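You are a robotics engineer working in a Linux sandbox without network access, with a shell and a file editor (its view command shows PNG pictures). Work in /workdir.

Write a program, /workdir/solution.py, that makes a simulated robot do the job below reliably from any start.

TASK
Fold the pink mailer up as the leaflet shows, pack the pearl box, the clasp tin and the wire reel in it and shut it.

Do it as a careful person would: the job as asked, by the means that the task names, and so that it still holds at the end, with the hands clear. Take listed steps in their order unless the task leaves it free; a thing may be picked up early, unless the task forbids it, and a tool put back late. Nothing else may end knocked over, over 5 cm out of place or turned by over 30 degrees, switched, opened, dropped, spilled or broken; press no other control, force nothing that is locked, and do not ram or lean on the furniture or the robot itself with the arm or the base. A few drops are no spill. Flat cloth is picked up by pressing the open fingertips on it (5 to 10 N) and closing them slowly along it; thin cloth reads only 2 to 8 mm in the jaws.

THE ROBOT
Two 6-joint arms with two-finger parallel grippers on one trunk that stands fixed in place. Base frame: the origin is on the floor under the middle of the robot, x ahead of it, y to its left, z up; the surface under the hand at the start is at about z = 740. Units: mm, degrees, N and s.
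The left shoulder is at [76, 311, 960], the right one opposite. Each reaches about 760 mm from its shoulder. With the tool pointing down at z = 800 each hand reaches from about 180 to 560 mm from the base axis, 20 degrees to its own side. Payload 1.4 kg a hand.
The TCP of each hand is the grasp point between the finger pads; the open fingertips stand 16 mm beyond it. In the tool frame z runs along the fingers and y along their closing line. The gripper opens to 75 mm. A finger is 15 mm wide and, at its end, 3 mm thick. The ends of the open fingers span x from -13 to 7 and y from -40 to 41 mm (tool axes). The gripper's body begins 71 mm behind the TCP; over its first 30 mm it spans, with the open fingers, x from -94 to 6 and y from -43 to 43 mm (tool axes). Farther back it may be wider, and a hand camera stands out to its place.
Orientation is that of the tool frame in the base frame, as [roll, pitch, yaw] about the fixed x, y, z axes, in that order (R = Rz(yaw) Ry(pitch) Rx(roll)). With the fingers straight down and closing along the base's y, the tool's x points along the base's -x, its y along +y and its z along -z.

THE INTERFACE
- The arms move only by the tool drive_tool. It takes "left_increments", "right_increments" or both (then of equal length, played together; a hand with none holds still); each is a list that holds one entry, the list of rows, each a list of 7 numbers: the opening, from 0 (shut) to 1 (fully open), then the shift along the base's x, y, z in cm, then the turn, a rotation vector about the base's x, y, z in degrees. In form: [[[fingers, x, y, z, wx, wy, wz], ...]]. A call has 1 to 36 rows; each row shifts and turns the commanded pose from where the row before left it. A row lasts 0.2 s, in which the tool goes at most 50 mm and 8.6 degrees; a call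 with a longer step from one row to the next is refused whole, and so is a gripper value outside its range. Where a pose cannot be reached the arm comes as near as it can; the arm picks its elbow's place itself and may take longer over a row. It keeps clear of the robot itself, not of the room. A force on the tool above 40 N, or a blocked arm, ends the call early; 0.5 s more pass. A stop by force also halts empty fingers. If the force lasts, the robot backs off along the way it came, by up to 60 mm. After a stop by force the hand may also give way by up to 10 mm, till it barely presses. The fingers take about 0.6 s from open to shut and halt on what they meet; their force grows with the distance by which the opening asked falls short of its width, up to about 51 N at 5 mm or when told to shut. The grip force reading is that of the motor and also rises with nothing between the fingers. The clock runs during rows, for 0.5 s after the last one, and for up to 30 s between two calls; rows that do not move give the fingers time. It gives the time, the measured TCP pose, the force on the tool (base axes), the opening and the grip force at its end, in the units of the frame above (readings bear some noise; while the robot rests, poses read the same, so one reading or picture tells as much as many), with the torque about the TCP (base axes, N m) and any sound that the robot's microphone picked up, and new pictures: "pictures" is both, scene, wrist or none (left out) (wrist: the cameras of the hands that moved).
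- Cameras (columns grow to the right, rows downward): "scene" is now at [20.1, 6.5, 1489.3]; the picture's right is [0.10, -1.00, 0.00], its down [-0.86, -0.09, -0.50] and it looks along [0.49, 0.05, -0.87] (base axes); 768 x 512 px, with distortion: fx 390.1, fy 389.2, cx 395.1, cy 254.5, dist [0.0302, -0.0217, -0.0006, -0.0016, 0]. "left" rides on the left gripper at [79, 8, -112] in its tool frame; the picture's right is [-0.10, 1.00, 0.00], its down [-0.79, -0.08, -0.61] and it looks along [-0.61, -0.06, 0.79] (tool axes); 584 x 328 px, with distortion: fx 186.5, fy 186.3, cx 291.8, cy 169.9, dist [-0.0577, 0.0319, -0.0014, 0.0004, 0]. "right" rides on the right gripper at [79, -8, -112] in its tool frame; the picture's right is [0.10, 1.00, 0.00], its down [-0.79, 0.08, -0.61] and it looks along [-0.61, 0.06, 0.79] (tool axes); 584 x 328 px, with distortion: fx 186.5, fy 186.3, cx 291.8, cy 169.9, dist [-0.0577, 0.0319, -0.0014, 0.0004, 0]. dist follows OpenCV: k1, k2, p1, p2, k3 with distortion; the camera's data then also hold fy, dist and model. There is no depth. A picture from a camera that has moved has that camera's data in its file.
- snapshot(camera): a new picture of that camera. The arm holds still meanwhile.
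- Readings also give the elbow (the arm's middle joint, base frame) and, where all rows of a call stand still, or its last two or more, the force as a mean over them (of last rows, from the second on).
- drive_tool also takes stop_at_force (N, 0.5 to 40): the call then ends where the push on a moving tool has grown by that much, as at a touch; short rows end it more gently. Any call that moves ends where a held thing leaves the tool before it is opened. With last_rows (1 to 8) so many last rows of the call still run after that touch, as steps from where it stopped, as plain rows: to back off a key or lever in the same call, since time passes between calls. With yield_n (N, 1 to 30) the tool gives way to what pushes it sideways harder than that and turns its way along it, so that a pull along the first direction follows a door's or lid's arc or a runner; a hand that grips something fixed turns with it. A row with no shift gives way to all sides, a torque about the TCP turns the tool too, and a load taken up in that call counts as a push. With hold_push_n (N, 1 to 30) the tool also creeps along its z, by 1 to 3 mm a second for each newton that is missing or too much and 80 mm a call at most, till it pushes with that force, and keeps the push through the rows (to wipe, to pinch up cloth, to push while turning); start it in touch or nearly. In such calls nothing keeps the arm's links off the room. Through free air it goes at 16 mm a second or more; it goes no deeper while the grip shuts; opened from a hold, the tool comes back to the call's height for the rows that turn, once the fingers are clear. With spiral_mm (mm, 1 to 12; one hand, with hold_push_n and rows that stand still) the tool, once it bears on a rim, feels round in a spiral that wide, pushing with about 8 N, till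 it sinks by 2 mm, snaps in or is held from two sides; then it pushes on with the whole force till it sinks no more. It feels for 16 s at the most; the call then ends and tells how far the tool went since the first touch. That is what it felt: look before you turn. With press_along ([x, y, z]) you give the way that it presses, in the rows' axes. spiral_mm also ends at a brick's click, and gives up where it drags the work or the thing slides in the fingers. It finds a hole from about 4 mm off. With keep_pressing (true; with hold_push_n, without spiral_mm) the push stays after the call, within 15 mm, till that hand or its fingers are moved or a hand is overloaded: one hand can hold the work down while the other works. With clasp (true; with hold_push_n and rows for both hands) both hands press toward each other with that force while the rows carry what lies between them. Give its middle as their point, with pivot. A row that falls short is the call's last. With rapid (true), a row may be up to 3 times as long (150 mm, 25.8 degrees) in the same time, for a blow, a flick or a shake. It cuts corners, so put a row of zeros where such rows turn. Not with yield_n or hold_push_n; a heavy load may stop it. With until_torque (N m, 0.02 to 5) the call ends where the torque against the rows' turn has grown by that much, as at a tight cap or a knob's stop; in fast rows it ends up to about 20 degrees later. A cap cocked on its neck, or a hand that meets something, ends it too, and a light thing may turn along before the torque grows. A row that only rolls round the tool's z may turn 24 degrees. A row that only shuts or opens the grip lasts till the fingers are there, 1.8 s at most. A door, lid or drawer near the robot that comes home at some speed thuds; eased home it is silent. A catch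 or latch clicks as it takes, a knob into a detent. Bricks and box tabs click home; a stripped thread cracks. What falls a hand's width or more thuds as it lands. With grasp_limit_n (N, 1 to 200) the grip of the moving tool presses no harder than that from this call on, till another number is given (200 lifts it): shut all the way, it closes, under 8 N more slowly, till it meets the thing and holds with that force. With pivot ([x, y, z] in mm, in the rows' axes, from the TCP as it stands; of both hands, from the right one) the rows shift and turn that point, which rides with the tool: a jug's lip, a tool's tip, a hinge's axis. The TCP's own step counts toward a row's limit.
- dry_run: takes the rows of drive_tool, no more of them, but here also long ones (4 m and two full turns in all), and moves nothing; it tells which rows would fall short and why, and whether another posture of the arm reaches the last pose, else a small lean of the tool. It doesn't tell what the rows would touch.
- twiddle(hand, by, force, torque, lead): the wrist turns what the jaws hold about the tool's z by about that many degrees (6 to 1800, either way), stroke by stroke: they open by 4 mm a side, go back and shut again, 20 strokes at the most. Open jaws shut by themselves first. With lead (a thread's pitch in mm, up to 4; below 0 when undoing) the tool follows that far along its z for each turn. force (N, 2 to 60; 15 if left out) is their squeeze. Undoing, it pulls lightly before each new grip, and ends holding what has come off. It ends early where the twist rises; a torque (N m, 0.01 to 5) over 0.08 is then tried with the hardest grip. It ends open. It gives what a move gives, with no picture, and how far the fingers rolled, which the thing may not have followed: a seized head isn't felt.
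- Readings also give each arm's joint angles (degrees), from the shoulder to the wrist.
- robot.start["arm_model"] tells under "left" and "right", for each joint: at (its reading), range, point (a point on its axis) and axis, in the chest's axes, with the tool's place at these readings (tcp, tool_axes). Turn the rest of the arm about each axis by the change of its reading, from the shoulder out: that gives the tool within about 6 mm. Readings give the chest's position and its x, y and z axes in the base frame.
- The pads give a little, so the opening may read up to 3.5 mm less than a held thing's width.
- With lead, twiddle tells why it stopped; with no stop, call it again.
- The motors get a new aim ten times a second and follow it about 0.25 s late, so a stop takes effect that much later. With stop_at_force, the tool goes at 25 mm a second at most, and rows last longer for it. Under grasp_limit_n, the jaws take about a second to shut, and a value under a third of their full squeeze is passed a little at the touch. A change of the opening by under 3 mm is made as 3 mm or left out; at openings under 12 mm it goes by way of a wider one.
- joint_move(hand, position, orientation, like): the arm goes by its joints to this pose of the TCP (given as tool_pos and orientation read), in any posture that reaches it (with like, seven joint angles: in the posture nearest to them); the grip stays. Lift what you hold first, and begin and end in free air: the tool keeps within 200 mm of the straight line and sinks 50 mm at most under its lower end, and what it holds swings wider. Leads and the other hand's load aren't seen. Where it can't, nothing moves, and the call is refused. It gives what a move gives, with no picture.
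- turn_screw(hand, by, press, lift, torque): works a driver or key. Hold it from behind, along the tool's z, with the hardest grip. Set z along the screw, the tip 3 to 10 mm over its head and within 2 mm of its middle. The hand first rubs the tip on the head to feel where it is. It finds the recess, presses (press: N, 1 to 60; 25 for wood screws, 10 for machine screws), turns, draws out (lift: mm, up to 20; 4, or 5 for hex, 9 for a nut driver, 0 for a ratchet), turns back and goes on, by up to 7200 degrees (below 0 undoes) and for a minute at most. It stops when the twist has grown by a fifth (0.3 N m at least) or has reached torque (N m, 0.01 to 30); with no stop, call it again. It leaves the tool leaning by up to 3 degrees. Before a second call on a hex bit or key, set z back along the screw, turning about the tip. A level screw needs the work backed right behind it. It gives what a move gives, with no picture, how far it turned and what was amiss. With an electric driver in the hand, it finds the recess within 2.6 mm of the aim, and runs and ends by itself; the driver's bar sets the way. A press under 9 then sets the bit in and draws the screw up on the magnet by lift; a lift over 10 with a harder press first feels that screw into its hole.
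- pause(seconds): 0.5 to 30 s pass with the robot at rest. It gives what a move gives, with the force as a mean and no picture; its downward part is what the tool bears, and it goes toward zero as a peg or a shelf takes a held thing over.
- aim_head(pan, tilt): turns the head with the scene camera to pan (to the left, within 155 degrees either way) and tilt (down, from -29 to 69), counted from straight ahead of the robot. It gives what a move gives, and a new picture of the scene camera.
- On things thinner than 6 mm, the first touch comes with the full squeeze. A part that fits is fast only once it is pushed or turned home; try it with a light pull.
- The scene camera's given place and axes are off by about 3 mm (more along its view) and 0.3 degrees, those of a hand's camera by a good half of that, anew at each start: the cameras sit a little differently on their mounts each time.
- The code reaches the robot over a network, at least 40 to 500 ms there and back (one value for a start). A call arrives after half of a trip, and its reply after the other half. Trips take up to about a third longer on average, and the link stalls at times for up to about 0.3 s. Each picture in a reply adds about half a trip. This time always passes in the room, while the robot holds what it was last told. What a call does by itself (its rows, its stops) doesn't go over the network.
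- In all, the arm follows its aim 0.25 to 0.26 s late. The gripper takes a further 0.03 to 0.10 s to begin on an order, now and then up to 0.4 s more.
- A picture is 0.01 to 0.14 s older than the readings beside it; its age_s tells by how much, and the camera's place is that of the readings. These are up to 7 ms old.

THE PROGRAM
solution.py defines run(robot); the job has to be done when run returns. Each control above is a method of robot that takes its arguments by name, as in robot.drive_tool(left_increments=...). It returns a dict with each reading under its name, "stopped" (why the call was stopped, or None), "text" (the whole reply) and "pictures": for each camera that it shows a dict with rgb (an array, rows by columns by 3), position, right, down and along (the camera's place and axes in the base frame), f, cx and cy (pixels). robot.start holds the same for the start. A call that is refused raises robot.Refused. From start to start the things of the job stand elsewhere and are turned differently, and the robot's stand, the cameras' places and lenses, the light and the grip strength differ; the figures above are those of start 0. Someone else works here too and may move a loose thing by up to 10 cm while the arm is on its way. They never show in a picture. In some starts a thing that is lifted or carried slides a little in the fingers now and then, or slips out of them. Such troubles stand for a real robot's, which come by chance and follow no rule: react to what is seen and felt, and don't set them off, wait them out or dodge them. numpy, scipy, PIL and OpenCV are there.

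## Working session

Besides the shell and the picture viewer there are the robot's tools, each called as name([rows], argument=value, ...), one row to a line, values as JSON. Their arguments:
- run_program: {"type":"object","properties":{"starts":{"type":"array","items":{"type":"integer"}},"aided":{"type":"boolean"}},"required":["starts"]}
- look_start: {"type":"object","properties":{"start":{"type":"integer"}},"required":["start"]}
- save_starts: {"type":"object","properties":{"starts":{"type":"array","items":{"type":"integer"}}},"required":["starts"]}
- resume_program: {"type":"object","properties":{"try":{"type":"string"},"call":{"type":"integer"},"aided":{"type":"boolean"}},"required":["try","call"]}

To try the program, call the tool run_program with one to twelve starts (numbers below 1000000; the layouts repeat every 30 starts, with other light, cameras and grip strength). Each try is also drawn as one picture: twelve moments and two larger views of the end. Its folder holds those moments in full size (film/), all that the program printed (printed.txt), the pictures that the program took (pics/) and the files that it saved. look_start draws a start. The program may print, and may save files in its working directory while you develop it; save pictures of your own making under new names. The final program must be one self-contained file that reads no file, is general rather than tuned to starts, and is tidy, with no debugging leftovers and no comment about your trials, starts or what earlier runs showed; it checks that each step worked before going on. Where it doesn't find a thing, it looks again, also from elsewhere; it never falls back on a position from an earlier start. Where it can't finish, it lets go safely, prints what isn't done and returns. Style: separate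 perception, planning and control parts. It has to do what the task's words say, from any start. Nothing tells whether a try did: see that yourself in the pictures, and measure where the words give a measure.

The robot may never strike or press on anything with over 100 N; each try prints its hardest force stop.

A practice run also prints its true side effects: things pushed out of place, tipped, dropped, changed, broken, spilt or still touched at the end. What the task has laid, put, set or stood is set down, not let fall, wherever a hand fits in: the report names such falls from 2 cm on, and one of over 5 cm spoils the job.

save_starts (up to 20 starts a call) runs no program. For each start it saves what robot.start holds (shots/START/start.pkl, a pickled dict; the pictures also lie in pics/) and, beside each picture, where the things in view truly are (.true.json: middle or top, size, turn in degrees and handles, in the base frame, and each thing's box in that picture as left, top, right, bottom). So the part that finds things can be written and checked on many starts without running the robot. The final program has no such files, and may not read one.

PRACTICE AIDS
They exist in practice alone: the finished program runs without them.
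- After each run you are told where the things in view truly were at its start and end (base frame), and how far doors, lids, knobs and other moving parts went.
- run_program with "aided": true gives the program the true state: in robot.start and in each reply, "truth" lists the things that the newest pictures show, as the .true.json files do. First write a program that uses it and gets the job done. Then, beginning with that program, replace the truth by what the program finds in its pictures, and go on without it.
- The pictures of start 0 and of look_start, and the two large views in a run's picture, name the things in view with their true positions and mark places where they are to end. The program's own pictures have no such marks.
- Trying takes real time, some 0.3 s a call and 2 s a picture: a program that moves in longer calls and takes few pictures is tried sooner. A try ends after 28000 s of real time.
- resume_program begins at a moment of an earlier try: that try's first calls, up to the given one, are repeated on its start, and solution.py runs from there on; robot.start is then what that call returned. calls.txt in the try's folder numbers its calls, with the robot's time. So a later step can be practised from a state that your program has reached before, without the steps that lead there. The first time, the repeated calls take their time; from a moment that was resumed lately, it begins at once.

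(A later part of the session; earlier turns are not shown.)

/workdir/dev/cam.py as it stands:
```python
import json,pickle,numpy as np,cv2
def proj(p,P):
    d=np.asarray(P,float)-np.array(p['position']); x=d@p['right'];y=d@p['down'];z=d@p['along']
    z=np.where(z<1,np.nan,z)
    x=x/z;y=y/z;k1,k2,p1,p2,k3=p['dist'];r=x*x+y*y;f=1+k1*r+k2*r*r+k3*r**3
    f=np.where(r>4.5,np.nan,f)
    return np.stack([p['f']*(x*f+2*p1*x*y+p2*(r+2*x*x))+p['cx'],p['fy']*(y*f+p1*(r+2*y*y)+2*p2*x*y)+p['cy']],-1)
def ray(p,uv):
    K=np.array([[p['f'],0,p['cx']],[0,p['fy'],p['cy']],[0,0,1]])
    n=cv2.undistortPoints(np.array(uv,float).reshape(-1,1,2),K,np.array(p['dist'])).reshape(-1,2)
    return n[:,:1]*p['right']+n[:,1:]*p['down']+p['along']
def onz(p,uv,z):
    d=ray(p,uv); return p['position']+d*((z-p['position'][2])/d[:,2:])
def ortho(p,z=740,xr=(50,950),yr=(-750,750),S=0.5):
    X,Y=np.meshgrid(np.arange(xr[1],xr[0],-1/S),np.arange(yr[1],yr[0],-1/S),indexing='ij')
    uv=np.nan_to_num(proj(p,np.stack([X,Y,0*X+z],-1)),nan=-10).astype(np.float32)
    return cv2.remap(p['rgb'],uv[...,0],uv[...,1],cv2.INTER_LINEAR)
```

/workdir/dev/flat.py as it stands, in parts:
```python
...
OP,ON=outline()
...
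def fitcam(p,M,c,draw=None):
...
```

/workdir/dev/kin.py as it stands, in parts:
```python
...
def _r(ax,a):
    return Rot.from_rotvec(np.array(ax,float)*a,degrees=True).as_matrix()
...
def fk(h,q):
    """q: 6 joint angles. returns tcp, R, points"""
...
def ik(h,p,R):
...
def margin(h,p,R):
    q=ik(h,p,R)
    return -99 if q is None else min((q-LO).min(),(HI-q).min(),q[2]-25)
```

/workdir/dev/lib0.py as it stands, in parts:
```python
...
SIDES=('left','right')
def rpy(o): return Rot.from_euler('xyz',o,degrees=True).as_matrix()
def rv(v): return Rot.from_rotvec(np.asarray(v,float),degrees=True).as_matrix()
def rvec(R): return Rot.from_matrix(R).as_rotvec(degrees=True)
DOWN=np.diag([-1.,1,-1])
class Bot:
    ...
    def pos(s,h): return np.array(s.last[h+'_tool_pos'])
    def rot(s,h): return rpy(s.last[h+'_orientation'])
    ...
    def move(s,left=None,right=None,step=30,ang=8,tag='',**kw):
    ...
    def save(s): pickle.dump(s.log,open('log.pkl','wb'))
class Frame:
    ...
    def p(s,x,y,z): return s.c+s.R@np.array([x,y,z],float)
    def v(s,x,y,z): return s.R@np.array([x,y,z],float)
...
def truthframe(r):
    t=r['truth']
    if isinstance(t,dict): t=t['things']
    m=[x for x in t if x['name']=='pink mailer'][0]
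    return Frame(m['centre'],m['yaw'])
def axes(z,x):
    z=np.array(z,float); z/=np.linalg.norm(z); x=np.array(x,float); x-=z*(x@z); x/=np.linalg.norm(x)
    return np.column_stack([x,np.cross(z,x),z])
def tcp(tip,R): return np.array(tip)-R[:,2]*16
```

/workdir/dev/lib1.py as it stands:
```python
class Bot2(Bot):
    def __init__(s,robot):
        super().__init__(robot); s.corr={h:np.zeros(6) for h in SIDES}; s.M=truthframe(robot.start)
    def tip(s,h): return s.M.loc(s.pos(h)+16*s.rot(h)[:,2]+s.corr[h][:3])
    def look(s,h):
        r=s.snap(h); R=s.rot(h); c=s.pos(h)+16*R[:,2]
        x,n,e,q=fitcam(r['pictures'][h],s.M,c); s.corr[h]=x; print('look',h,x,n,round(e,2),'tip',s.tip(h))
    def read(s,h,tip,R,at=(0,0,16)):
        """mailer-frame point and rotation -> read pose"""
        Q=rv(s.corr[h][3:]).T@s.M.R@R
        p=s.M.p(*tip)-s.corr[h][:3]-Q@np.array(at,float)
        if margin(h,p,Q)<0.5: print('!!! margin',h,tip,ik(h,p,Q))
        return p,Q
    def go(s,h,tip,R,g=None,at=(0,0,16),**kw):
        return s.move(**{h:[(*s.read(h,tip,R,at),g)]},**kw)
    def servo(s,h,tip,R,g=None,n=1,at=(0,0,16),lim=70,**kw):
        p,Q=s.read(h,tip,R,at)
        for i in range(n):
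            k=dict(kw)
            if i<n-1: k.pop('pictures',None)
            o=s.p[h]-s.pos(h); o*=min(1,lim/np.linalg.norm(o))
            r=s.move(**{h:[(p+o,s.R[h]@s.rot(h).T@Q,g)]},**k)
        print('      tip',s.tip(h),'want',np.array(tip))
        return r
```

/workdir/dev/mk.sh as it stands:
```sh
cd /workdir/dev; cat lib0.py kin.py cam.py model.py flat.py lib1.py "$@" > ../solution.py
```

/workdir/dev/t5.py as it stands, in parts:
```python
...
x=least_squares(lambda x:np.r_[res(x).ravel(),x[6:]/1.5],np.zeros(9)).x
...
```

View /workdir/start0/pics/000_scene.png

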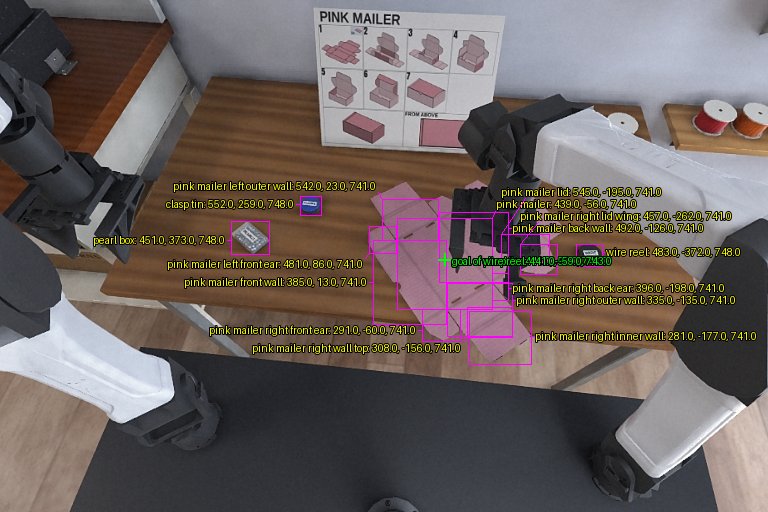

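```bash
cd /workdir; python3 - <<'E'
import json,glob
for s in range(30):
    f=glob.glob(f'shots/{s}/pics/*scene.true.json')[0]; t=json.load(open(f))
    if isinstance(t,dict): t=t['things']
    d={x['name']:x for x in t}
    if s==0: print([k for k in d]); print(d['pink mailer']); print(d['pearl box'])
    g=lambda n: (tuple(round(v) for v in d[n]['centre'][:2])+(round(d[n].get('yaw',0)),)) if n in d else None
    print(s,g('pink mailer'),g('pearl box'),g('clasp tin'),g('wire reel'))
E
cat dev/t5.py | head -60; pip list 2>/dev/null | head -40
```

```text
['pink mailer', 'pearl box', 'pink mailer inside', 'clasp tin', 'wire reel', 'pink mailer right outer wall', 'pink mailer right front ear', 'pink mailer right wall top', 'pink mailer right inner wall', 'pink mailer right back ear', 'pink mailer front wall', 'pink mailer back wall', 'pink mailer right lid wing', 'pink mailer lid', 'pink mailer left front ear', 'pink mailer left outer wall']
{'name': 'pink mailer', 'centre': [439.0, -56.0, 741.0], 'size': [196.0, 113.0, 3.0], 'yaw': -143.0, 'tilt': 0, 'foot_top_z': [740.0, 743.0], 'box': [397, 218, 492, 309]}
{'name': 'pearl box', 'centre': [451.0, 373.0, 748.0], 'size': [70.0, 46.0, 16.0], 'yaw': -125.0, 'tilt': 0, 'foot_top_z': [740.0, 756.0], 'box': [231, 221, 269, 254]}
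0 (439, -56, -143) (451, 373, -125) (552, 259, -92) (483, -372, -82)
1 (311, -32, -104) (287, 280, -44) (491, 281, 100) (413, -388, 118)
2 (440, -151, 79) (343, 224, 34) (603, 267, -155) (497, -429, 131)
3 (360, 81, -101) (483, 364, 34) (375, 389, -152) (511, -336, -61)
4 (412, 240, -83) (485, 560, 31) (618, 470, 13) (597, -83, -99)
5 (428, 72, -102) (369, 349, -110) (556, 449, 139) (525, -235, 157)
6 (442, 131, -94) (610, 354, 77) (655, 447, 164) (646, -354, 41)
7 (490, 75, -165) (447, 506, 77) (643, 252, 59) (436, -293, 53)
8 (394, -21, -88) (666, 266, 91) (423, 296, 148) (491, -398, 29)
9 (456, -15, 61) (421, 261, 63) (632, 221, 170) (372, -323, -161)
10 (480, -68, 39) (454, 230, -20) (325, 265, 69) (497, -289, 167)
11 (335, -54, -119) (406, 259, 15) (287, 359, -175) (379, -328, -107)
12 (453, 6, -57) (408, 301, 171) (447, 446, 176) (376, -349, 133)
13 (415, 95, -101) (334, 420, -74) (538, 354, 47) (614, -211, -33)
14 (481, 78, -67) (530, 351, 139) (686, 318, 132) (553, -277, 21)
15 (456, -76, -89) (487, 252, -167) (580, 187, 98) (545, -350, 32)
16 (535, 64, 75) (430, 474, 97) (644, 459, 14) (543, -274, -130)
17 (317, 115, -115) (322, 391, 169) (519, 353, -19) (263, -182, 151)
18 (462, 139, -73) (505, 459, -12) (645, 379, -179) (630, -77, 177)
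19 (495, 124, -179) (552, 452, -154) (415, 384, 44) (554, -263, -123)
20 (439, -25, -62) (438, 298, 172) (599, 336, -29) (419, -265, 108)
21 (466, 149, 164) (557, 383, 42) (337, 443, 98) (317, -226, 48)
22 (427, 71, -114) (433, 429, 96) (325, 268, 35) (470, -259, -128)
23 (462, 33, -136) (612, 365, -67) (452, 272, 104) (447, -290, -135)
24 (461, -42, -125) (341, 184, -98) (598, 325, -156) (487, -345, 100)
25 (511, 191, 33) (383, 567, -57) (539, 522, 67) (467, -198, 155)
26 (384, 91, -101) (293, 481, -104) (301, 369, -86) (452, -239, -92)
27 (449, -20, -85) (375, 267, 97) (408, 431, -54) (524, -398, -23)
28 (327, 26, -67) (367, 294, 52) (391, 425, -2) (443, -224, -56)
29 (473, 31, -65) (410, 314, -34) (635, 306, 80) (630, -265, -48)
import sys; sys.path.insert(0,'/workdir/dev')
from t4 import *; from kin import *
L=pickle.load(open('runs/009_start8/log.pkl','rb'))
D=[]
for l in L:
    r=l['r']
    if 'right' not in r.get('pictures',{}): continue
    p=r['pictures']['right']; M=truthframe(r); R=rpy(r['right_orientation']); c=np.array(r['right_tool_pos'])+16*R[:,2]
    x,n,e,q=fitcam(p,M,c)
    if n>100 and e<.5: D.append((ik('right',r['right_tool_pos'],R),c+x[:3],rv(x[3:])@R,l['tag']))
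def res(x):
    o=[]
    for q,c,R,_ in D:
        p,Q,_=fk('right',q+x[:6]); o.append(np.r_[p+Q@(x[6:9]+[0,0,16])-c,3*rvec(Q@R.T)])
    return np.array(o)
x=least_squares(lambda x:np.r_[res(x).ravel(),x[6:]/1.5],np.zeros(9)).x
print(x); print(res(x)/[1,1,1,3,3,3])
for q,c,R,t in D: print(t.ljust(12),ik('right',c-16*R[:,2],R)-q)
```

```bash
cd /workdir; cat > dev/c1.py <<'E'
def campose(h,p,R,pic0,p0,R0):
    q=dict(pic0); Q=R@R0.T
    for k in ('right','down','along'): q[k]=Q@np.array(pic0[k])
    q['position']=p+Q@(np.array(pic0['position'])-p0); return q
def jmove(b,h,q1,**kw):
    q0=ik(h,b.p[h],b.R[h]); n=int(np.ceil(abs(q1-q0).sum()/9))+1
    while True:
        W=[fk(h,q0+(q1-q0)*s)[:2] for s in np.linspace(0,1,n+1)]
        if all(np.linalg.norm(a[0]-c[0])<45 and np.linalg.norm(rvec(a[1]@c[1].T))<8 for a,c in zip(W,W[1:])): break
        n+=1
    return b.move(**{h:[(p,R,0) for p,R in W[1:]]+[(None,None,0)]*2},step=49,ang=8.5,**kw)
def run(robot):
    b=Bot(robot); b.show=lambda *a: None; M=truthframe(robot.start); rng=np.random.default_rng(int(abs(robot.start['left_tool_pos'][0])*10))
    P=M.c+np.c_[OP,np.full(len(OP),3.)]@M.R.T
    park={'left':(260,440,950),'right':(260,-440,950)}
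    S={h:(robot.start['pictures'][h],b.pos(h),b.rot(h)) for h in SIDES}
    try:
        b.move(left=[(park['left'],DOWN,0)],right=[(park['right'],DOWN,0)])
        for h in SIDES:
            s=1 if h=='left' else -1; Q=[]
            while len(Q)<45:
                tip=np.array([rng.uniform(300,540),s*rng.uniform(-80,220),rng.uniform(785,860)])
                t=np.radians(rng.uniform(0,55)); a=np.radians(rng.uniform(-120,30))*s
                z=np.array([np.sin(t)*np.cos(a),np.sin(t)*np.sin(a),-np.cos(t)]); r=rng.uniform(0,2*np.pi)
                R=axes(z,(np.cos(r),np.sin(r),0)); p=tcp(tip,R)
                if margin(h,p,R)<6: continue
                q=ik(h,p,R); pts=[p+R@v for v in ([-94,43,-71],[-94,-43,-71],[100,0,-100],[-44,0,-166])]
                if min(v[2] for v in pts)<790 or min(v[0] for v in pts+[fk(h,q)[2][2]])<235: continue
                u=proj(campose(h,p,R,*S[h]),P)
                if ((u[:,0]>5)&(u[:,0]<579)&(u[:,1]>5)&(u[:,1]<323)).sum()<260: continue
                Q.append(q)
            q=ik(h,b.p[h],b.R[h]); qp=q
            while Q:
                q=Q.pop(int(np.argmin([np.linalg.norm(x-q) for x in Q])))
                r=jmove(b,h,q,pictures='wrist',tag='cal')
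                if r['stopped'] or 'short' in r['text']: print(r['text'][:300])
            jmove(b,h,qp)
    finally: b.save()
E
sh dev/mk.sh c1.py
```

```text
(no output)
```

run_program(starts=[8,27,15], aided=true)

```text
start 8: the program ran to its end; ended at 315 s after 96 calls; force stops 0; side effects: none; picture: runs/012_start8/film.png
truly, at the start (base frame, mm): pink mailer middle [394.0, -21.0, 741.0], turned -88.0 degrees; pearl box middle [666.0, 266.0, 748.0], turned 91.0 degrees; pink mailer inside top [398.0, -21.0, 743.0], turned -88.0 degrees; clasp tin middle [423.0, 296.0, 748.0], turned 148.0 degrees; wire reel middle [491.0, -398.0, 748.0], turned 29.0 degrees; pink mailer right wall top middle [400.0, -186.0, 741.0], turned to 0.0 degrees (shut 90.0, open 0.0); pink mailer right outer wall middle [399.0, -151.0, 741.0], turned to -0.0 degrees (shut 90.0, open 0.0); pink mailer right front ear middle [312.0, -144.0, 741.0], turned to -0.0 degrees (shut 90.0, open 0.0); pink mailer right inner wall middle [402.0, -220.0, 741.0], turned to 0.0 degrees (shut 90.0, open 0.0); pink mailer left front ear middle [303.0, 95.0, 741.0], turned to -0.0 degrees (shut 90.0, open 0.0); pink mailer left outer wall middle [389.0, 109.0, 741.0], turned to -0.0 degrees (shut 90.0, open 0.0); pink mailer left wall top middle [387.0, 144.0, 741.0], turned to 0.0 degrees (shut 90.0, open 0.0); pink mailer right back ear middle [485.0, -138.0, 741.0], turned to 0.0 degrees (shut 90.0, open 0.0); pink mailer left inner wall middle [386.0, 178.0, 741.0], turned to 0.0 degrees (shut 90.0, open 0.0); pink mailer front wall middle [306.0, -25.0, 741.0], turned to 0.0 degrees (shut 90.0, open 0.0); pink mailer left back ear middle [476.0, 102.0, 741.0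], turned to 0.0 degrees (shut 90.0, open 0.0)
truly, at the end (base frame, mm): pink mailer middle [426.0, 32.0, 741.0], turned -90.0 degrees; pearl box middle [666.0, 266.0, 748.0], turned 91.0 degrees; pink mailer inside top [430.0, 32.0, 743.0], turned -90.0 degrees; clasp tin middle [423.0, 296.0, 748.0], turned 148.0 degrees; wire reel middle [491.0, -398.0, 748.0], turned 29.0 degrees; pink mailer left inner wall middle [428.0, 231.0, 742.0], turned to -0.0 degrees (shut 90.0, open 0.0); pink mailer left wall top middle [428.0, 197.0, 742.0], turned to -0.0 degrees (shut 90.0, open 0.0); pink mailer left front ear middle [341.0, 152.0, 742.0], turned to 0.0 degrees (shut 90.0, open 0.0); pink mailer right inner wall middle [425.0, -167.0, 742.0], turned to 0.0 degrees (shut 90.0, open 0.0); pink mailer left outer wall middle [427.0, 162.0, 742.0], turned to 0.0 degrees (shut 90.0, open 0.0); pink mailer right wall top middle [425.0, -133.0, 742.0], turned to 0.0 degrees (shut 90.0, open 0.0); pink mailer right front ear middle [339.0, -88.0, 742.0], turned to 0.0 degrees (shut 90.0, open 0.0); pink mailer right outer wall middle [426.0, -98.0, 742.0], turned to 0.0 degrees (shut 90.0, open 0.0); pink mailer left back ear middle [514.0, 151.0, 742.0], turned to 0.0 degrees (shut 90.0, open 0.0)
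truly, parts that move: pink mailer right wall top turns from 90 (shut) to 0 (open) degrees: 0 at the start, 0 to 0 on the way, 0 at the end; pink mailer right outer wall turns from 90 (shut) to 0 (open) degrees: -0 at the start, -0 to -0 on the way, 0 at the end; pink mailer right front ear turns from 90 (shut) to 0 (open) degrees: -0 at the start, -0 to -0 on the way, 0 at the end; pink mailer right inner wall turns from 90 (shut) to 0 (open) degrees: 0 at the start, 0 to 0 on the way, 0 at the end; pink mailer left front ear turns from 90 (shut) to 0 (open) degrees: -0 at the start, -0 to -0 on the way, 0 at the end; pink mailer left outer wall turns from 90 (shut) to 0 (open) degrees: -0 at the start, -0 to -0 on the way, 0 at the end; pink mailer left wall top turns from 90 (shut) to 0 (open) degrees: 0 at the start, 0 to 0 on the way, -0 at the end; pink mailer right back ear turns from 90 (shut) to 0 (open) degrees: 0 at the start, 0 to 0 on the way, 0 at the end

start 27: the program ran to its end; ended at 298 s after 93 calls; force stops 0; side effects: none; picture: runs/012_start27/film.png
truly, at the start (base frame, mm): pink mailer middle [449.0, -20.0, 741.0], turned -85.0 degrees; pearl box middle [375.0, 267.0, 748.0], turned 97.0 degrees; pink mailer inside top [453.0, -19.0, 743.0], turned -85.0 degrees; clasp tin middle [408.0, 431.0, 748.0], turned -54.0 degrees; wire reel middle [524.0, -398.0, 748.0], turned -23.0 degrees; pink mailer front wall middle [362.0, -27.0, 741.0], turned to 0.0 degrees (shut 90.0, open 0.0); pink mailer right front ear middle [373.0, -146.0, 741.0], turned to -0.0 degrees (shut 90.0, open 0.0); pink mailer right outer wall middle [460.0, -149.0, 741.0], turned to -0.0 degrees (shut 90.0, open 0.0); pink mailer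 right wall top middle [463.0, -184.0, 741.0], turned to 0.0 degrees (shut 90.0, open 0.0); pink mailer left front ear middle [353.0, 93.0, 741.0], turned to -0.0 degrees (shut 90.0, open 0.0); pink mailer right inner wall middle [466.0, -218.0, 741.0], turned to 0.0 degrees (shut 90.0, open 0.0); pink mailer right back ear middle [546.0, -132.0, 741.0], turned to 0.0 degrees (shut 90.0, open 0.0); pink mailer back wall middle [537.0, -12.0, 741.0], turned to -0.0 degrees (shut 90.0, open 0.0); pink mailer left outer wall middle [438.0, 110.0, 741.0], turned to -0.0 degrees (shut 90.0, open 0.0); pink mailer left inner wall middle [433.0, 179.0, 741.0], turned to 0.0 degrees (shut 90.0, open 0.0); pink mailer left wall top middle [436.0, 145.0, 741.0], turned to 0.0 degrees (shut 90.0, open 0.0)
truly, at the end (base frame, mm): pink mailer middle [449.0, -20.0, 741.0], turned -85.0 degrees; pearl box middle [375.0, 267.0, 748.0], turned 97.0 degrees; pink mailer inside top [453.0, -19.0, 743.0], turned -85.0 degrees; clasp tin middle [408.0, 431.0, 748.0], turned -54.0 degrees; wire reel middle [524.0, -398.0, 748.0], turned -23.0 degrees; pink mailer right inner wall middle [466.0, -218.0, 741.0], turned to 0.0 degrees (shut 90.0, open 0.0); pink mailer left inner wall middle [433.0, 179.0, 741.0], turned to 0.0 degrees (shut 90.0, open 0.0); pink mailer right front ear middle [373.0, -146.0, 741.0], turned to -0.0 degrees (shut 90.0, open 0.0); pink mailer right wall top middle [463.0, -184.0, 741.0], turned to 0.0 degrees (shut 90.0, open 0.0); pink mailer left wall top middle [436.0, 145.0, 741.0], turned to 0.0 degrees (shut 90.0, open 0.0); pink mailer right outer wall middle [460.0, -149.0, 741.0], turned to -0.0 degrees (shut 90.0, open 0.0); pink mailer left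 front ear middle [353.0, 93.0, 741.0], turned to -0.0 degrees (shut 90.0, open 0.0); pink mailer left outer wall middle [438.0, 110.0, 741.0], turned to -0.0 degrees (shut 90.0, open 0.0)
truly, parts that move: pink mailer front wall turns from 90 (shut) to 0 (open) degrees: 0 at the start, 0 to 0 on the way, 0 at the end; pink mailer right front ear turns from 90 (shut) to 0 (open) degrees: -0 at the start, -0 to -0 on the way, -0 at the end; pink mailer right outer wall turns from 90 (shut) to 0 (open) degrees: -0 at the start, -0 to -0 on the way, -0 at the end; pink mailer right wall top turns from 90 (shut) to 0 (open) degrees: 0 at the start, 0 to 0 on the way, 0 at the end; pink mailer left front ear turns from 90 (shut) to 0 (open) degrees: -0 at the start, -0 to -0 on the way, -0 at the end; pink mailer right inner wall turns from 90 (shut) to 0 (open) degrees: 0 at the start, 0 to 0 on the way, 0 at the end; pink mailer right back ear turns from 90 (shut) to 0 (open) degrees: 0 at the start, 0 to 0 on the way, 0 at the end; pink mailer back wall turns from 90 (shut) to 0 (open) degrees: -0 at the start, -0 to -0 on the way, -0 at the end

start 15: the program ran to its end; ended at 361 s after 95 calls; force stops 0; side effects: none; picture: runs/012_start15/film.png
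truly, at the start (base frame, mm): pink mailer middle [456.0, -76.0, 741.0], turned -89.0 degrees; pearl box middle [487.0, 252.0, 748.0], turned -167.0 degrees; pink mailer inside top [460.0, -76.0, 743.0], turned -89.0 degrees; clasp tin middle [580.0, 187.0, 748.0], turned 98.0 degrees; wire reel middle [545.0, -350.0, 748.0], turned 32.0 degrees; pink mailer front wall middle [368.0, -77.0, 741.0], turned to 0.0 degrees (shut 90.0, open 0.0); pink mailer right front ear middle [371.0, -197.0, 741.0], turned to -0.0 degrees (shut 90.0, open 0.0); pink mailer right outer wall middle [458.0, -206.0, 741.0], turned to -0.0 degrees (shut 90.0, open 0.0); pink mailer left front ear middle [368.0, 43.0, 741.0], turned to -0.0 degrees (shut 90.0, open 0.0); pink mailer right wall top middle [458.0, -241.0, 741.0], turned to 0.0 degrees (shut 90.0, open 0.0); pink mailer right inner wall middle [459.0, -275.0, 741.0], turned to 0.0 degrees (shut 90.0, open 0.0); pink mailer left outer wall middle [454.0, 54.0, 741.0], turned to -0.0 degrees (shut 90.0, open 0.0); pink mailer back wall middle [544.0, -75.0, 741.0], turned to -0.0 degrees (shut 90.0, open 0.0); pink mailer right back ear middle [544.0, -195.0, 741.0], turned to 0.0 degrees (shut 90.0, open 0.0); pink mailer left wall top middle [454.0, 89.0, 741.0], turned to 0.0 degrees (shut 90.0, open 0.0); pink mailer left inner wall middle [453.0, 123.0, 741.0], turned to 0.0 degrees (shut 90.0, open 0.0)
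truly, at the end (base frame, mm): pink mailer middle [456.0, -76.0, 741.0], turned -89.0 degrees; pearl box middle [487.0, 252.0, 748.0], turned -167.0 degrees; pink mailer inside top [460.0, -76.0, 743.0], turned -89.0 degrees; clasp tin middle [580.0, 187.0, 748.0], turned 98.0 degrees; wire reel middle [545.0, -350.0, 748.0], turned 32.0 degrees; pink mailer right inner wall middle [459.0, -275.0, 741.0], turned to 0.0 degrees (shut 90.0, open 0.0); pink mailer right front ear middle [371.0, -197.0, 741.0], turned to -0.0 degrees (shut 90.0, open 0.0); pink mailer right wall top middle [458.0, -241.0, 741.0], turned to 0.0 degrees (shut 90.0, open 0.0); pink mailer right outer wall middle [458.0, -206.0, 741.0], turned to -0.0 degrees (shut 90.0, open 0.0); pink mailer right back ear middle [544.0, -195.0, 741.0], turned to 0.0 degrees (shut 90.0, open 0.0); pink mailer left inner wall middle [453.0, 123.0, 741.0], turned to 0.0 degrees (shut 90.0, open 0.0); pink mailer front wall middle [368.0, -77.0, 741.0], turned to 0.0 degrees (shut 90.0, open 0.0)
truly, parts that move: pink mailer front wall turns from 90 (shut) to 0 (open) degrees: 0 at the start, 0 to 0 on the way, 0 at the end; pink mailer right front ear turns from 90 (shut) to 0 (open) degrees: -0 at the start, -0 to -0 on the way, -0 at the end; pink mailer right outer wall turns from 90 (shut) to 0 (open) degrees: -0 at the start, -0 to -0 on the way, -0 at the end; pink mailer left front ear turns from 90 (shut) to 0 (open) degrees: -0 at the start, -0 to -0 on the way, -0 at the end; pink mailer right wall top turns from 90 (shut) to 0 (open) degrees: 0 at the start, 0 to 0 on the way, 0 at the end; pink mailer right inner wall turns from 90 (shut) to 0 (open) degrees: 0 at the start, 0 to 0 on the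 way, 0 at the end; pink mailer left outer wall turns from 90 (shut) to 0 (open) degrees: -0 at the start, -0 to -0 on the way, -0 at the end; pink mailer back wall turns from 90 (shut) to 0 (open) degrees: -0 at the start, -0 to -0 on the way, -0 at the end
```

```bash
cd /workdir; cat > dev/c2.py <<'E'
import sys; 
exec(''.join(open('/workdir/dev/'+f).read()+'\n' for f in ('lib0.py','kin.py','cam.py','model.py','flat.py')))
def load(run):
    L=pickle.load(open(f'/workdir/runs/{run}/log.pkl','rb')); out={h:[] for h in SIDES}
    for i,l in enumerate(L):
        r=l['r']
        if l['tag']!='cal': continue
        for h in SIDES:
            if h in r.get('pictures',{}):
                try: M=truthframe(r)
                except Exception: continue
                R=rpy(r[h+'_orientation']); p=np.array(r[h+'_tool_pos'])
                out[h].append(dict(pic=r['pictures'][h],M=M,R=R,p=p,q=ik(h,p,R),qc=ik(h,l['p'][h],l['R'][h]),qprev=ik(h,L[i-1]['r'][h+'_tool_pos'],rpy(L[i-1]['r'][h+'_orientation'])),F=r[h+'_force']))
    return out
def shifted(pic,p0,R0,p,R):
    q=dict(pic); Q=R@R0.T
    for k in ('right','down','along'): q[k]=Q@np.array(pic[k])
    q['position']=p+Q@(np.array(pic['position'])-p0); return q
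if __name__=='__main__':
  ALL={}
  for run in sys.argv[1:]:
    D=load(run)
    for h in SIDES:
        x=np.zeros(6)
        for it in range(2):
            good=[]
            for d in D[h]:
                p,R,_=fk(h,d['q']+x); c=p+16*R[:,2]
                try: y,n,e,q=fitcam(shifted(d['pic'],d['p'],d['R'],p,R),d['M'],c)
                except Exception as ex: continue
                if n>120 and e<.45: good.append(dict({k:v for k,v in d.items() if k not in('pic','M')},c=c+y[:3],Rt=rv(y[3:])@R,n=n,e=e,Mc=d['M'].c))
            def res(x):
                o=[]
                for d in good:
                    p,R,_=fk(h,d['q']+x); o.append(np.r_[p+16*R[:,2]-d['c'],3*rvec(R@d['Rt'].T)])
                return np.ravel(o)
            x=least_squares(res,x,loss='soft_l1',f_scale=2).x
            print(run,h,len(good),len(D[h]),x,res(x).reshape(-1,6).std(0)/[1,1,1,3,3,3],flush=True)
        ALL[run,h]=good
  pickle.dump(ALL,open('/workdir/dev/cal.pkl','wb'))
E
time python3 dev/c2.py 012_start8 012_start27 012_start15
```

```text
012_start8 left 45 45 [-0.   1.2 -1.4  1.   1.5  1.6] [2.4 3.  1.9 0.3 0.4 0.4]
012_start8 left 44 45 [-0.   1.2 -1.4  1.   1.6  1.6] [2.3 2.9 1.9 0.3 0.4 0.4]
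012_start8 right 45 45 [-0.9  2.2 -3.   3.8 -0.5 -2.5] [2.1 2.8 2.4 0.3 0.3 0.3]
012_start8 right 45 45 [-0.9  2.2 -3.   3.8 -0.5 -2.5] [2.1 2.8 2.4 0.3 0.3 0.3]
012_start27 left 44 45 [-0.8  2.5 -4.1  5.   0.2 -2.3] [3.4 3.9 1.5 0.3 0.4 0.3]
012_start27 left 44 45 [-0.8  2.5 -4.1  5.   0.2 -2.3] [3.4 3.9 1.5 0.3 0.4 0.3]
012_start27 right 44 45 [-0.5  0.8 -1.1  1.9  0.4  0.3] [1.5 2.1 1.6 0.2 0.2 0.2]
012_start27 right 44 45 [-0.5  0.8 -1.1  1.9  0.4  0.2] [1.5 2.1 1.6 0.2 0.2 0.2]
012_start15 left 43 45 [-0.9 -0.3  0.2  0.6 -1.4 -1.5] [1.7 1.6 1.8 0.2 0.3 0.3]
012_start15 left 43 45 [-0.9 -0.3  0.2  0.6 -1.4 -1.5] [1.7 1.6 1.8 0.2 0.3 0.3]
012_start15 right 43 45 [-1.3 -0.5  1.2 -1.3 -3.1  1. ] [1.9 2.1 2.  0.2 0.3 0.3]
012_start15 right 43 45 [-1.3 -0.5  1.2 -1.3 -3.1  1. ] [1.9 2.1 2.  0.2 0.3 0.3]
real	1m2.600s
user	1m1.562s
sys	0m0.964s
```

```bash
cd /workdir; cat > dev/c3.py <<'E'
exec(''.join(open('/workdir/dev/'+f).read()+'\n' for f in ('lib0.py','kin.py')))
from scipy.optimize import least_squares
np.set_printoptions(precision=2,suppress=True,linewidth=220)
ALL=pickle.load(open('/workdir/dev/cal.pkl','rb'))
def chain(h,q):
    s=1 if h=='right' else -1
    B=np.array([60,-300*s,960.]); R=_r([0,0,1],s*q[0]); S=B+R@[20,0,0]; ay=R[:,1]
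    R=R@_r([0,1,0],q[1]); E=S+R@[0,0,264]
    R=R@_r([0,1,0],q[2]); W=E+R@[-60,0,245]
    R=R@_r([0,1,0],q[3]); P=W+R@[0,0,74]; a5=s*R[:,0]
    R=R@_r([1,0,0],s*(q[4]-90))@_r([0,0,1],s*q[5])
    return [B,S,E,W,P,P],[s*np.array([0,0,1.]),ay,ay,ay,a5,s*R[:,2]],P+R@[44.2,0,166.2],R
def grav(h,q):
    O,A,T,R=chain(h,q)
    m=[(1.2,(O[1]+O[2])/2,1),(0.9,(O[2]+O[3])/2,2),(0.45,(O[3]+O[4])/2,3),(1.0,O[4]+R@[10,0,60],5)]
    return np.array([sum(np.cross(c-O[j],[0,0,-9.81*w])@A[j] for w,c,k in m if k>=j)/1000 for j in range(6)])
def jac(h,q):
    O,A,T,R=chain(h,q); T=T+16*R[:,2]
    return np.array([np.r_[np.cross(a,T-o)*np.pi/180,a] for o,a in zip(O,A)]).T,R,T
def feats(h,d,use):
    J,R,T=jac(h,d['q']); g=grav(h,d['q']); c=[J]
    Z=np.zeros((3,3)); sk=lambda v: np.array([[0,-v[2],v[1]],[v[2],0,-v[0]],[-v[1],v[0],0]])
    if 'm' in use: c+=[np.r_[R,Z],np.r_[Z,R][:,:2]]
    if 'w' in use: c+=[np.r_[np.eye(3),Z],np.r_[np.cross([0,0,1],T-d['Mc'])*np.pi/180,[0,0,1]][:,None]]
    if 'g' in use: c+=[(J*g)[:,1:5]]
    if 's' in use: c+=[(J*np.tanh(g/0.03))[:,3:6]]
    if 'd' in use: c+=[J*np.sign(d['q']-d['qprev'])]
    if 'k' in use: c+=[J*(d['q']-[0,30,90,60,90,0])/60]
    return np.hstack(c)
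if __name__=='__main__':
  W=np.array([1,1,1,3,3,3.])
  for use in ('','m','mw','mwg','mws','mwd','mwk','mwgs','mwgsd','mwgsk'):
    print('==',use)
    for (run,h),D in ALL.items():
        x0=np.zeros(6)
        for it in range(2):
            A=[];y=[]
            for d in D:
                p,R,_=fk(h,d['q']+x0); y.append(np.r_[d['c']-p-16*R[:,2],rvec(d['Rt']@R.T)]*W); A.append(feats(h,dict(d,q=d['q']+x0,qprev=d['qprev']+x0),use)*W[:,None])
            A=np.vstack(A);y=np.hstack(y); x=np.linalg.solve(A.T@A+0.02*np.eye(A.shape[1]),A.T@y); x0=x0+x[:6]*(it==0)
        print((y-A@x).reshape(-1,6).std(0)/W, x[15:] if len(use)>2 else x[6:])
E
python3 dev/c3.py
```

```text
== 
[2.24 2.92 1.84 0.29 0.42 0.35] []
[2.05 2.78 2.35 0.28 0.33 0.3 ] []
[3.21 3.93 1.6  0.28 0.4  0.29] []
[1.47 2.11 1.59 0.25 0.22 0.25] []
[1.66 1.61 1.82 0.24 0.33 0.28] []
[1.92 2.16 1.96 0.23 0.32 0.34] []
== m
[1.6  1.76 1.69 0.27 0.36 0.34] [-3.4   1.24  0.62 -0.23 -0.11]
[2.04 2.69 2.33 0.28 0.3  0.29] [-1.08 -0.18  0.75 -0.03 -0.12]
[2.96 3.36 1.77 0.28 0.38 0.28] [-2.78  0.39  0.15  0.01 -0.07]
[1.46 2.06 1.47 0.26 0.24 0.25] [-0.47  0.76 -0.26  0.13  0.01]
[1.09 1.12 1.59 0.25 0.32 0.27] [ 0.37  0.73 -3.93  0.07 -0.02]
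[1.9  1.31 1.73 0.26 0.31 0.34] [-2.18  1.18 -0.01 -0.14 -0.14]
== mw
[0.95 1.05 1.5  0.28 0.35 0.32] [-3.13  1.09  0.68 -0.26 -0.28  5.22 -2.37  4.72 -0.32]
[0.97 1.14 1.97 0.28 0.3  0.26] [-0.51  0.19 -1.97 -0.05 -0.19  7.16  6.33 -1.05  1.04]
[1.07 1.12 1.2  0.32 0.33 0.25] [-2.17  1.82 -3.18 -0.03 -0.32 11.9  -9.69  0.69 -0.66]
[0.95 1.39 1.42 0.26 0.21 0.23] [ 0.3   0.69 -2.23  0.1  -0.13  4.65  3.27  1.13  0.52]
[1.09 1.14 1.44 0.25 0.31 0.27] [ 0.44  0.74 -2.86  0.09 -0.03 -0.84  0.77  3.69  0.16]
[1.15 1.3  1.74 0.24 0.27 0.33] [-2.06  1.61  0.47 -0.15 -0.14 -2.18 -1.34 -0.62  0.72]
== mwg
[0.95 1.03 1.45 0.28 0.27 0.33] [0.09 0.05 0.34 0.54]
[0.95 1.14 1.94 0.27 0.24 0.26] [0.03 0.22 0.34 0.26]
[1.1  1.1  1.11 0.29 0.3  0.25] [ 0.11 -0.12  0.41  0.71]
[0.92 1.29 1.34 0.26 0.19 0.23] [ 0.11 -0.03  0.32  0.02]
[1.08 1.17 1.41 0.26 0.26 0.27] [0.04 0.   0.21 0.67]
[1.14 1.14 1.66 0.24 0.24 0.33] [ 0.08  0.13  0.31 -0.01]
== mws
[0.92 1.03 1.5  0.29 0.3  0.31] [ 0.14  0.1  -0.14]
[0.94 1.16 1.98 0.28 0.27 0.25] [ 0.11  0.07 -0.17]
[1.04 1.13 1.22 0.29 0.33 0.23] [ 0.05  0.14 -0.14]
[0.95 1.38 1.43 0.25 0.2  0.23] [ 0.07 -0.02 -0.06]
[1.05 1.16 1.44 0.24 0.28 0.28] [0.07 0.12 0.05]
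[1.15 1.29 1.73 0.24 0.25 0.33] [0.15 0.06 0.02]
== mwd
[0.9  0.75 1.49 0.28 0.34 0.28] [-0.12 -0.01 -0.01 -0.03 -0.01 -0.04]
[1.01 0.83 1.89 0.29 0.28 0.23] [-0.12 -0.1  -0.07 -0.08 -0.04  0.08]
[1.07 0.84 1.16 0.31 0.32 0.2 ] [-0.13 -0.02  0.02 -0.03 -0.06  0.04]
[0.92 1.16 1.38 0.26 0.22 0.21] [-0.1  -0.05 -0.02 -0.05 -0.    0.05]
[1.13 0.94 1.42 0.25 0.3  0.22] [-0.11  0.    0.02 -0.   -0.05 -0.05]
[1.16 0.95 1.7  0.25 0.27 0.31] [-0.13 -0.   -0.05  0.01 -0.04 -0.  ]
== mwk
[0.95 1.03 1.51 0.27 0.31 0.31] [ 0.11  0.26 -0.24 -0.23 -0.25  0.11]
[0.99 1.13 1.98 0.27 0.29 0.25] [ 0.25 -0.09 -0.33 -0.35 -0.02  0.07]
[1.09 1.09 1.15 0.28 0.31 0.25] [-0.09  0.68  0.05 -0.27 -0.4   0.05]
[0.93 1.27 1.34 0.26 0.21 0.24] [-0.06  0.66 -0.06 -0.29  0.05  0.04]
[1.04 1.13 1.41 0.25 0.29 0.28] [ 0.14  0.68  0.21 -0.04 -0.2   0.02]
[1.19 1.05 1.72 0.23 0.25 0.32] [ 0.16 -0.09 -0.7  -0.55  0.06  0.02]
== mwgs
[0.91 1.   1.45 0.28 0.27 0.31] [ 0.1   0.01  0.22 -0.15  0.09  0.16 -0.16]
[0.92 1.13 1.95 0.27 0.24 0.25] [ 0.04  0.2   0.31 -0.01  0.04  0.08 -0.2 ]
[1.08 1.1  1.11 0.27 0.3  0.24] [ 0.12 -0.14  0.31  0.23  0.05  0.14 -0.16]
[0.93 1.29 1.35 0.25 0.19 0.23] [ 0.11 -0.03  0.31 -0.08  0.02  0.03 -0.06]
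[1.07 1.18 1.41 0.25 0.25 0.28] [ 0.04 -0.01  0.17  0.37  0.02  0.07  0.04]
[1.13 1.1  1.66 0.24 0.24 0.33] [ 0.08  0.11  0.24 -0.62  0.09  0.18 -0.03]
== mwgsd
[0.87 0.73 1.46 0.27 0.26 0.26] [ 0.08  0.03  0.21  0.26  0.09  0.08 -0.2  -0.11 -0.01  0.01 -0.    0.   -0.06]
[0.92 0.85 1.89 0.27 0.22 0.21] [ 0.04  0.19  0.31 -0.07  0.03  0.08 -0.21 -0.12 -0.08 -0.02 -0.03 -0.04  0.05]
[1.09 0.86 1.08 0.27 0.29 0.19] [ 0.1  -0.09  0.35  0.39  0.04  0.07 -0.16 -0.12 -0.02  0.03 -0.01 -0.03  0.01]
[0.85 1.12 1.28 0.25 0.19 0.21] [ 0.11 -0.02  0.31 -0.32  0.02  0.07 -0.05 -0.1  -0.04  0.02 -0.   -0.01  0.05]
[1.06 0.97 1.4  0.25 0.27 0.22] [ 0.02  0.    0.08  0.27  0.08  0.11 -0.04 -0.11  0.    0.03 -0.02 -0.02 -0.06]
[1.13 0.83 1.62 0.23 0.24 0.32] [ 0.06  0.13  0.37 -0.55  0.06  0.12 -0.04 -0.11 -0.03 -0.05  0.05 -0.06  0.  ]
== mwgsk
[0.75 1.01 1.34 0.26 0.25 0.3 ] [ 0.59 -0.32  0.08 -1.36  0.18  0.14 -0.17 -0.25 -3.27  0.03 -0.19 -0.8   0.05]
[0.73 1.12 1.8  0.25 0.25 0.25] [ 0.88 -0.38  0.39 -0.56  0.16  0.06 -0.26 -0.22 -5.72 -0.02 -0.16 -0.34 -0.02]
[1.04 1.08 1.09 0.25 0.28 0.24] [ 0.35 -0.17 -0.01 -1.78  0.1   0.17 -0.24 -0.43 -1.33  0.36 -0.13 -1.14 -0.04]
[0.89 1.3  1.32 0.25 0.18 0.24] [ 0.13  0.06  0.12  0.42  0.05  0.04 -0.11 -0.21  0.06  0.34  0.04  0.29 -0.01]
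[0.86 1.12 1.35 0.25 0.24 0.27] [ 0.29  0.05  0.29  3.01  0.04  0.05  0.03  0.02 -0.81  0.85  0.41  1.44  0.02]
[1.17 1.06 1.62 0.23 0.24 0.33] [ 0.38 -0.21 -0.24 -0.71  0.21  0.16  0.07  0.14 -2.29 -0.64 -0.84 -0.1   0.07]
```

```bash
cd /workdir; sed -i "s|    if 'g' in use: c+=|    if 'b' in use: c+=[np.array([np.r_[np.cross(a,T-chain(h,d['q'])[0][0])*np.pi/180,a] for a in np.eye(3)[:2]]).T]\n    if 'h' in use: c+=[np.array([np.r_[np.cross(a,T-chain(h,d['q'])[0][k])*np.pi/180,a] for k,a in ((k,np.cross(chain(h,d['q'])[1][1],u)) for k in (1,2,3) for u in ([0,0,1],np.cross(chain(h,d['q'])[1][1],[0,0,1])))]).T]\n    if 'g' in use: c+=|; s|for use in (.*):|for use in ('mwb','mwbg','mwbgs','mwbgsd','mwbgsdk'):|" dev/c3.py; python3 dev/c3.py
```

```text
== mwb
[0.8  1.02 0.96 0.26 0.31 0.3 ] [ 0.8  -0.37]
[0.74 1.1  0.9  0.26 0.24 0.22] [-0.97 -0.78]
[1.06 1.13 0.87 0.3  0.31 0.25] [ 0.65 -0.02]
[0.85 1.28 0.89 0.22 0.21 0.23] [-0.45 -0.75]
[0.99 1.14 1.16 0.27 0.26 0.26] [ 0.65 -0.12]
[0.95 1.14 1.07 0.23 0.27 0.26] [-0.58 -0.98]
== mwbg
[0.81 1.01 0.83 0.26 0.24 0.29] [ 0.82 -0.34  0.11 -0.06  0.36  0.55]
[0.75 1.11 0.86 0.25 0.23 0.22] [-0.93 -0.89  0.05 -0.09  0.29  0.42]
[1.07 1.09 0.82 0.27 0.29 0.25] [ 0.57 -0.13  0.08 -0.05  0.29  0.77]
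[0.86 1.19 0.79 0.23 0.2  0.22] [-0.3  -0.98  0.08 -0.06  0.35  0.69]
[1.01 1.15 1.11 0.26 0.24 0.26] [ 0.55 -0.32  0.06 -0.12  0.16  0.47]
[0.93 0.96 1.05 0.2  0.26 0.26] [-0.5  -1.13  0.08  0.03  0.2   0.89]
== mwbgs
[0.8  0.96 0.85 0.26 0.24 0.29] [ 0.77 -0.41  0.11 -0.09  0.25 -0.07  0.07  0.15 -0.04]
[0.75 1.1  0.86 0.25 0.22 0.22] [-0.92 -0.92  0.06 -0.12  0.17  0.18  0.06  0.07  0.  ]
[1.05 1.08 0.82 0.26 0.29 0.24] [ 0.58 -0.09  0.09 -0.06  0.27  0.23  0.02  0.14 -0.1 ]
[0.87 1.19 0.79 0.23 0.2  0.22] [-0.29 -0.99  0.08 -0.06  0.35  0.62  0.01  0.02 -0.03]
[1.01 1.15 1.11 0.26 0.23 0.26] [ 0.55 -0.34  0.06 -0.13  0.14  0.26  0.01  0.06  0.09]
[0.93 0.94 1.05 0.2  0.26 0.26] [-0.53 -1.09  0.09  0.02  0.12  0.57  0.06  0.09 -0.1 ]
== mwbgsd
[0.74 0.68 0.84 0.25 0.24 0.24] [ 0.86 -0.24  0.09 -0.06  0.25  0.15  0.06  0.07 -0.08 -0.11  0.01  0.   -0.02  0.   -0.07]
[0.73 0.77 0.81 0.25 0.21 0.16] [-0.96 -0.83  0.05 -0.11  0.17 -0.04  0.04  0.07 -0.01 -0.14 -0.04 -0.01 -0.02 -0.05  0.05]
[1.   0.83 0.82 0.26 0.29 0.2 ] [ 0.67  0.08  0.07 -0.04  0.24  0.23  0.03  0.08 -0.09 -0.12 -0.03 -0.01 -0.02 -0.02  0.03]
[0.77 1.   0.73 0.22 0.2  0.19] [-0.36 -0.89  0.08 -0.05  0.34  0.21  0.01  0.07 -0.02 -0.11 -0.02  0.03 -0.   -0.02  0.02]
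[1.   0.98 1.11 0.25 0.24 0.2 ] [ 0.54 -0.32  0.05 -0.14  0.1   0.2   0.04  0.09  0.02 -0.1  -0.01  0.02 -0.01 -0.02 -0.03]
[0.9  0.68 1.04 0.19 0.26 0.25] [-0.6  -0.96  0.07  0.04  0.15  0.58  0.06  0.03 -0.11 -0.11 -0.01  0.01  0.03 -0.03 -0.  ]
== mwbgsdk
[0.63 0.71 0.82 0.24 0.22 0.22] [ 0.79 -0.31  0.28 -0.15  0.35  0.45  0.08  0.05  0.06 -0.12  0.   -0.   -0.03 -0.01 -0.1   0.15 -0.82  0.29  0.16  0.15  0.17]
[0.62 0.71 0.78 0.25 0.22 0.15] [-0.82 -0.99  0.23 -0.13  0.5  -0.04  0.01  0.07  0.06 -0.14 -0.06 -0.03 -0.04 -0.06  0.04  0.09 -0.51  0.68  0.56 -0.1   0.07]
[0.94 0.83 0.83 0.25 0.28 0.2 ] [ 0.58 -0.02  0.25 -0.06  0.04 -0.49  0.05  0.09 -0.11 -0.12 -0.03 -0.02 -0.03 -0.03  0.02 -0.14 -0.88  0.36 -0.03 -0.46 -0.  ]
[0.75 1.02 0.69 0.22 0.2  0.2 ] [-0.33 -0.94  0.02  0.08  0.4   0.08 -0.01  0.09 -0.04 -0.11 -0.03  0.01 -0.02 -0.03  0.02 -0.08  0.63  0.38  0.33 -0.08 -0.  ]
[0.82 0.9  1.04 0.24 0.24 0.2 ] [ 0.33 -0.51  0.17 -0.01  0.19  2.93  0.02  0.06  0.12 -0.13 -0.04  0.   -0.01 -0.04 -0.06  0.41  0.27  0.84  0.29  1.46  0.11]
[0.89 0.68 1.05 0.19 0.25 0.23] [-0.59 -0.96  0.08 -0.03 -0.12  0.43  0.06  0.03 -0.05 -0.12 -0.01  0.01  0.04 -0.03  0.    0.29 -0.24 -0.41 -0.5  -0.06  0.  ]
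```

```bash
cd /workdir; cat > dev/c4.py <<'E'
exec(open('/workdir/dev/c3.py').read().split("if __name__")[0])
for (run,h),D in ALL.items():
    E=np.array([d['qc']-d['q'] for d in D]); G=np.array([grav(h,d['q']) for d in D]); S=np.array([np.sign(d['q']-d['qprev']) for d in D])
    print(run,h,'mean',E.mean(0),'std',E.std(0))
    o=[]
    for j in range(6):
        A=np.c_[np.ones(len(D)),G[:,j],S[:,j]]; x=np.linalg.lstsq(A,E[:,j],rcond=1e-6)[0]; o.append(np.r_[x,(E[:,j]-A@x).std()])
    print(np.array(o).T)
L=pickle.load(open('runs/012_start27/log.pkl','rb')); print(L[5]['r']['text']); print([k for k in L[5]['r']])
E
python3 dev/c4.py
```

```text
012_start8 left mean [ 0.17 -0.03 -0.1  -0.01  0.    0.1 ] std [0.17 0.45 0.48 0.52 0.32 0.31]
[[ 0.18 -0.26  0.02 -0.    0.01  0.09]
 [ 0.    0.03 -0.03 -0.04  0.17 -2.59]
 [ 0.12  0.37  0.23  0.34  0.29  0.24]
 [ 0.12  0.24  0.41  0.39  0.15  0.15]]
012_start8 right mean [-0.03 -0.03  0.22 -0.19  0.03 -0.05] std [0.17 0.45 0.41 0.45 0.3  0.28]
[[-0.06  0.33 -1.49 -0.12  0.02 -0.11]
 [ 0.   -0.05  0.4  -0.32 -0.1  -0.38]
 [ 0.11  0.41  0.23  0.28  0.24  0.21]
 [ 0.14  0.22  0.33  0.32  0.17  0.19]]
012_start27 left mean [-0.06  0.09 -0.33  0.14 -0.1  -0.03] std [0.15 0.44 0.45 0.48 0.29 0.28]
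[[-0.06 -0.38  1.26  0.26 -0.08 -0.04]
 [ 0.    0.05 -0.37 -0.29  0.   -0.21]
 [ 0.1   0.35  0.18  0.23  0.25  0.16]
 [ 0.11  0.23  0.35  0.4   0.15  0.22]]
012_start27 right mean [ 0.06 -0.15  0.08 -0.02  0.03  0.01] std [0.21 0.42 0.39 0.39 0.36 0.27]
[[ 0.04  0.13 -0.99 -0.11  0.03 -0.02]
 [ 0.   -0.03  0.25  0.1  -0.03 -0.1 ]
 [ 0.16  0.38  0.26  0.31  0.3   0.23]
 [ 0.13  0.2   0.32  0.25  0.19  0.15]]
012_start15 left mean [ 0.07 -0.03 -0.16  0.09  0.02  0.13] std [0.18 0.43 0.35 0.31 0.33 0.32]
[[ 0.06 -0.49  0.33  0.1   0.03  0.14]
 [ 0.    0.05 -0.11  0.02  0.09 -1.94]
 [ 0.11  0.34  0.16  0.22  0.31  0.2 ]
 [ 0.13  0.22  0.3   0.22  0.15  0.22]]
012_start15 right mean [ 0.   -0.12  0.03 -0.07  0.05  0.09] std [0.21 0.38 0.41 0.43 0.31 0.25]
[[-0.03  0.46 -1.23 -0.04  0.01  0.06]
 [ 0.   -0.06  0.29 -0.12  0.35 -0.7 ]
 [ 0.16  0.37  0.18  0.25  0.25  0.16]
 [ 0.14  0.2   0.36  0.34  0.19  0.2 ]]
time_s: 17.4
left_tool_pos: [392.2, 124.7, 814.8]
left_orientation: [151.9, -5.8, 75.5]
left_force: [0.1, 0.3, 0.1]
left_mean force: [0.05, 0.68, 0.66]
left_wrist_torque: [0.01, 0.03, 0.0]
left_finger_gap: 0.0
left_gripper_force: 39.4
left_joint angles: [41.4, 21.5, 0.0, 128.2, 6.9, 107.1, -68.1]
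left_elbow: [147.9, 223.1, 1206.0]
right_tool_pos: [257.3, -441.4, 949.9]
right_orientation: [-179.1, -0.2, 179.9]
right_force: [0.6, 0.4, 0.2]
right_mean force: [-0.19, 0.64, -0.4]
right_wrist_torque: [-0.06, 0.02, 0.02]
right_finger_gap: 0.0
right_gripper_force: 35.5
right_joint angles: [-29.9, 1.9, 0.0, 109.6, 68.2, 90.9, -29.8]
right_elbow: [85.1, -313.9, 1223.9]
left joints allow a turn about the tool's z of: [40.0, -200.0]
chest position: [0.1, 0.0, 960.1]
chest axes: [[1.0, 0.0, 0.0], [0.0, 1.0, 0.0], [0.0, 0.0, 1.0]]
head pan, tilt: [6.5, 61.0]
['stopped', 'text', 'time_s', 'left_tool_pos', 'left_orientation', 'left_force', 'left_mean force', 'left_wrist_torque', 'left_finger_gap', 'left_gripper_force', 'left_joint angles', 'left_elbow', 'right_tool_pos', 'right_orientation', 'right_force', 'right_mean force', 'right_wrist_torque', 'right_finger_gap', 'right_gripper_force', 'right_joint angles', 'right_elbow', "left joints allow a turn about the tool's z of", 'chest position', 'chest axes', 'head pan, tilt', 'truth', 'pictures']
```

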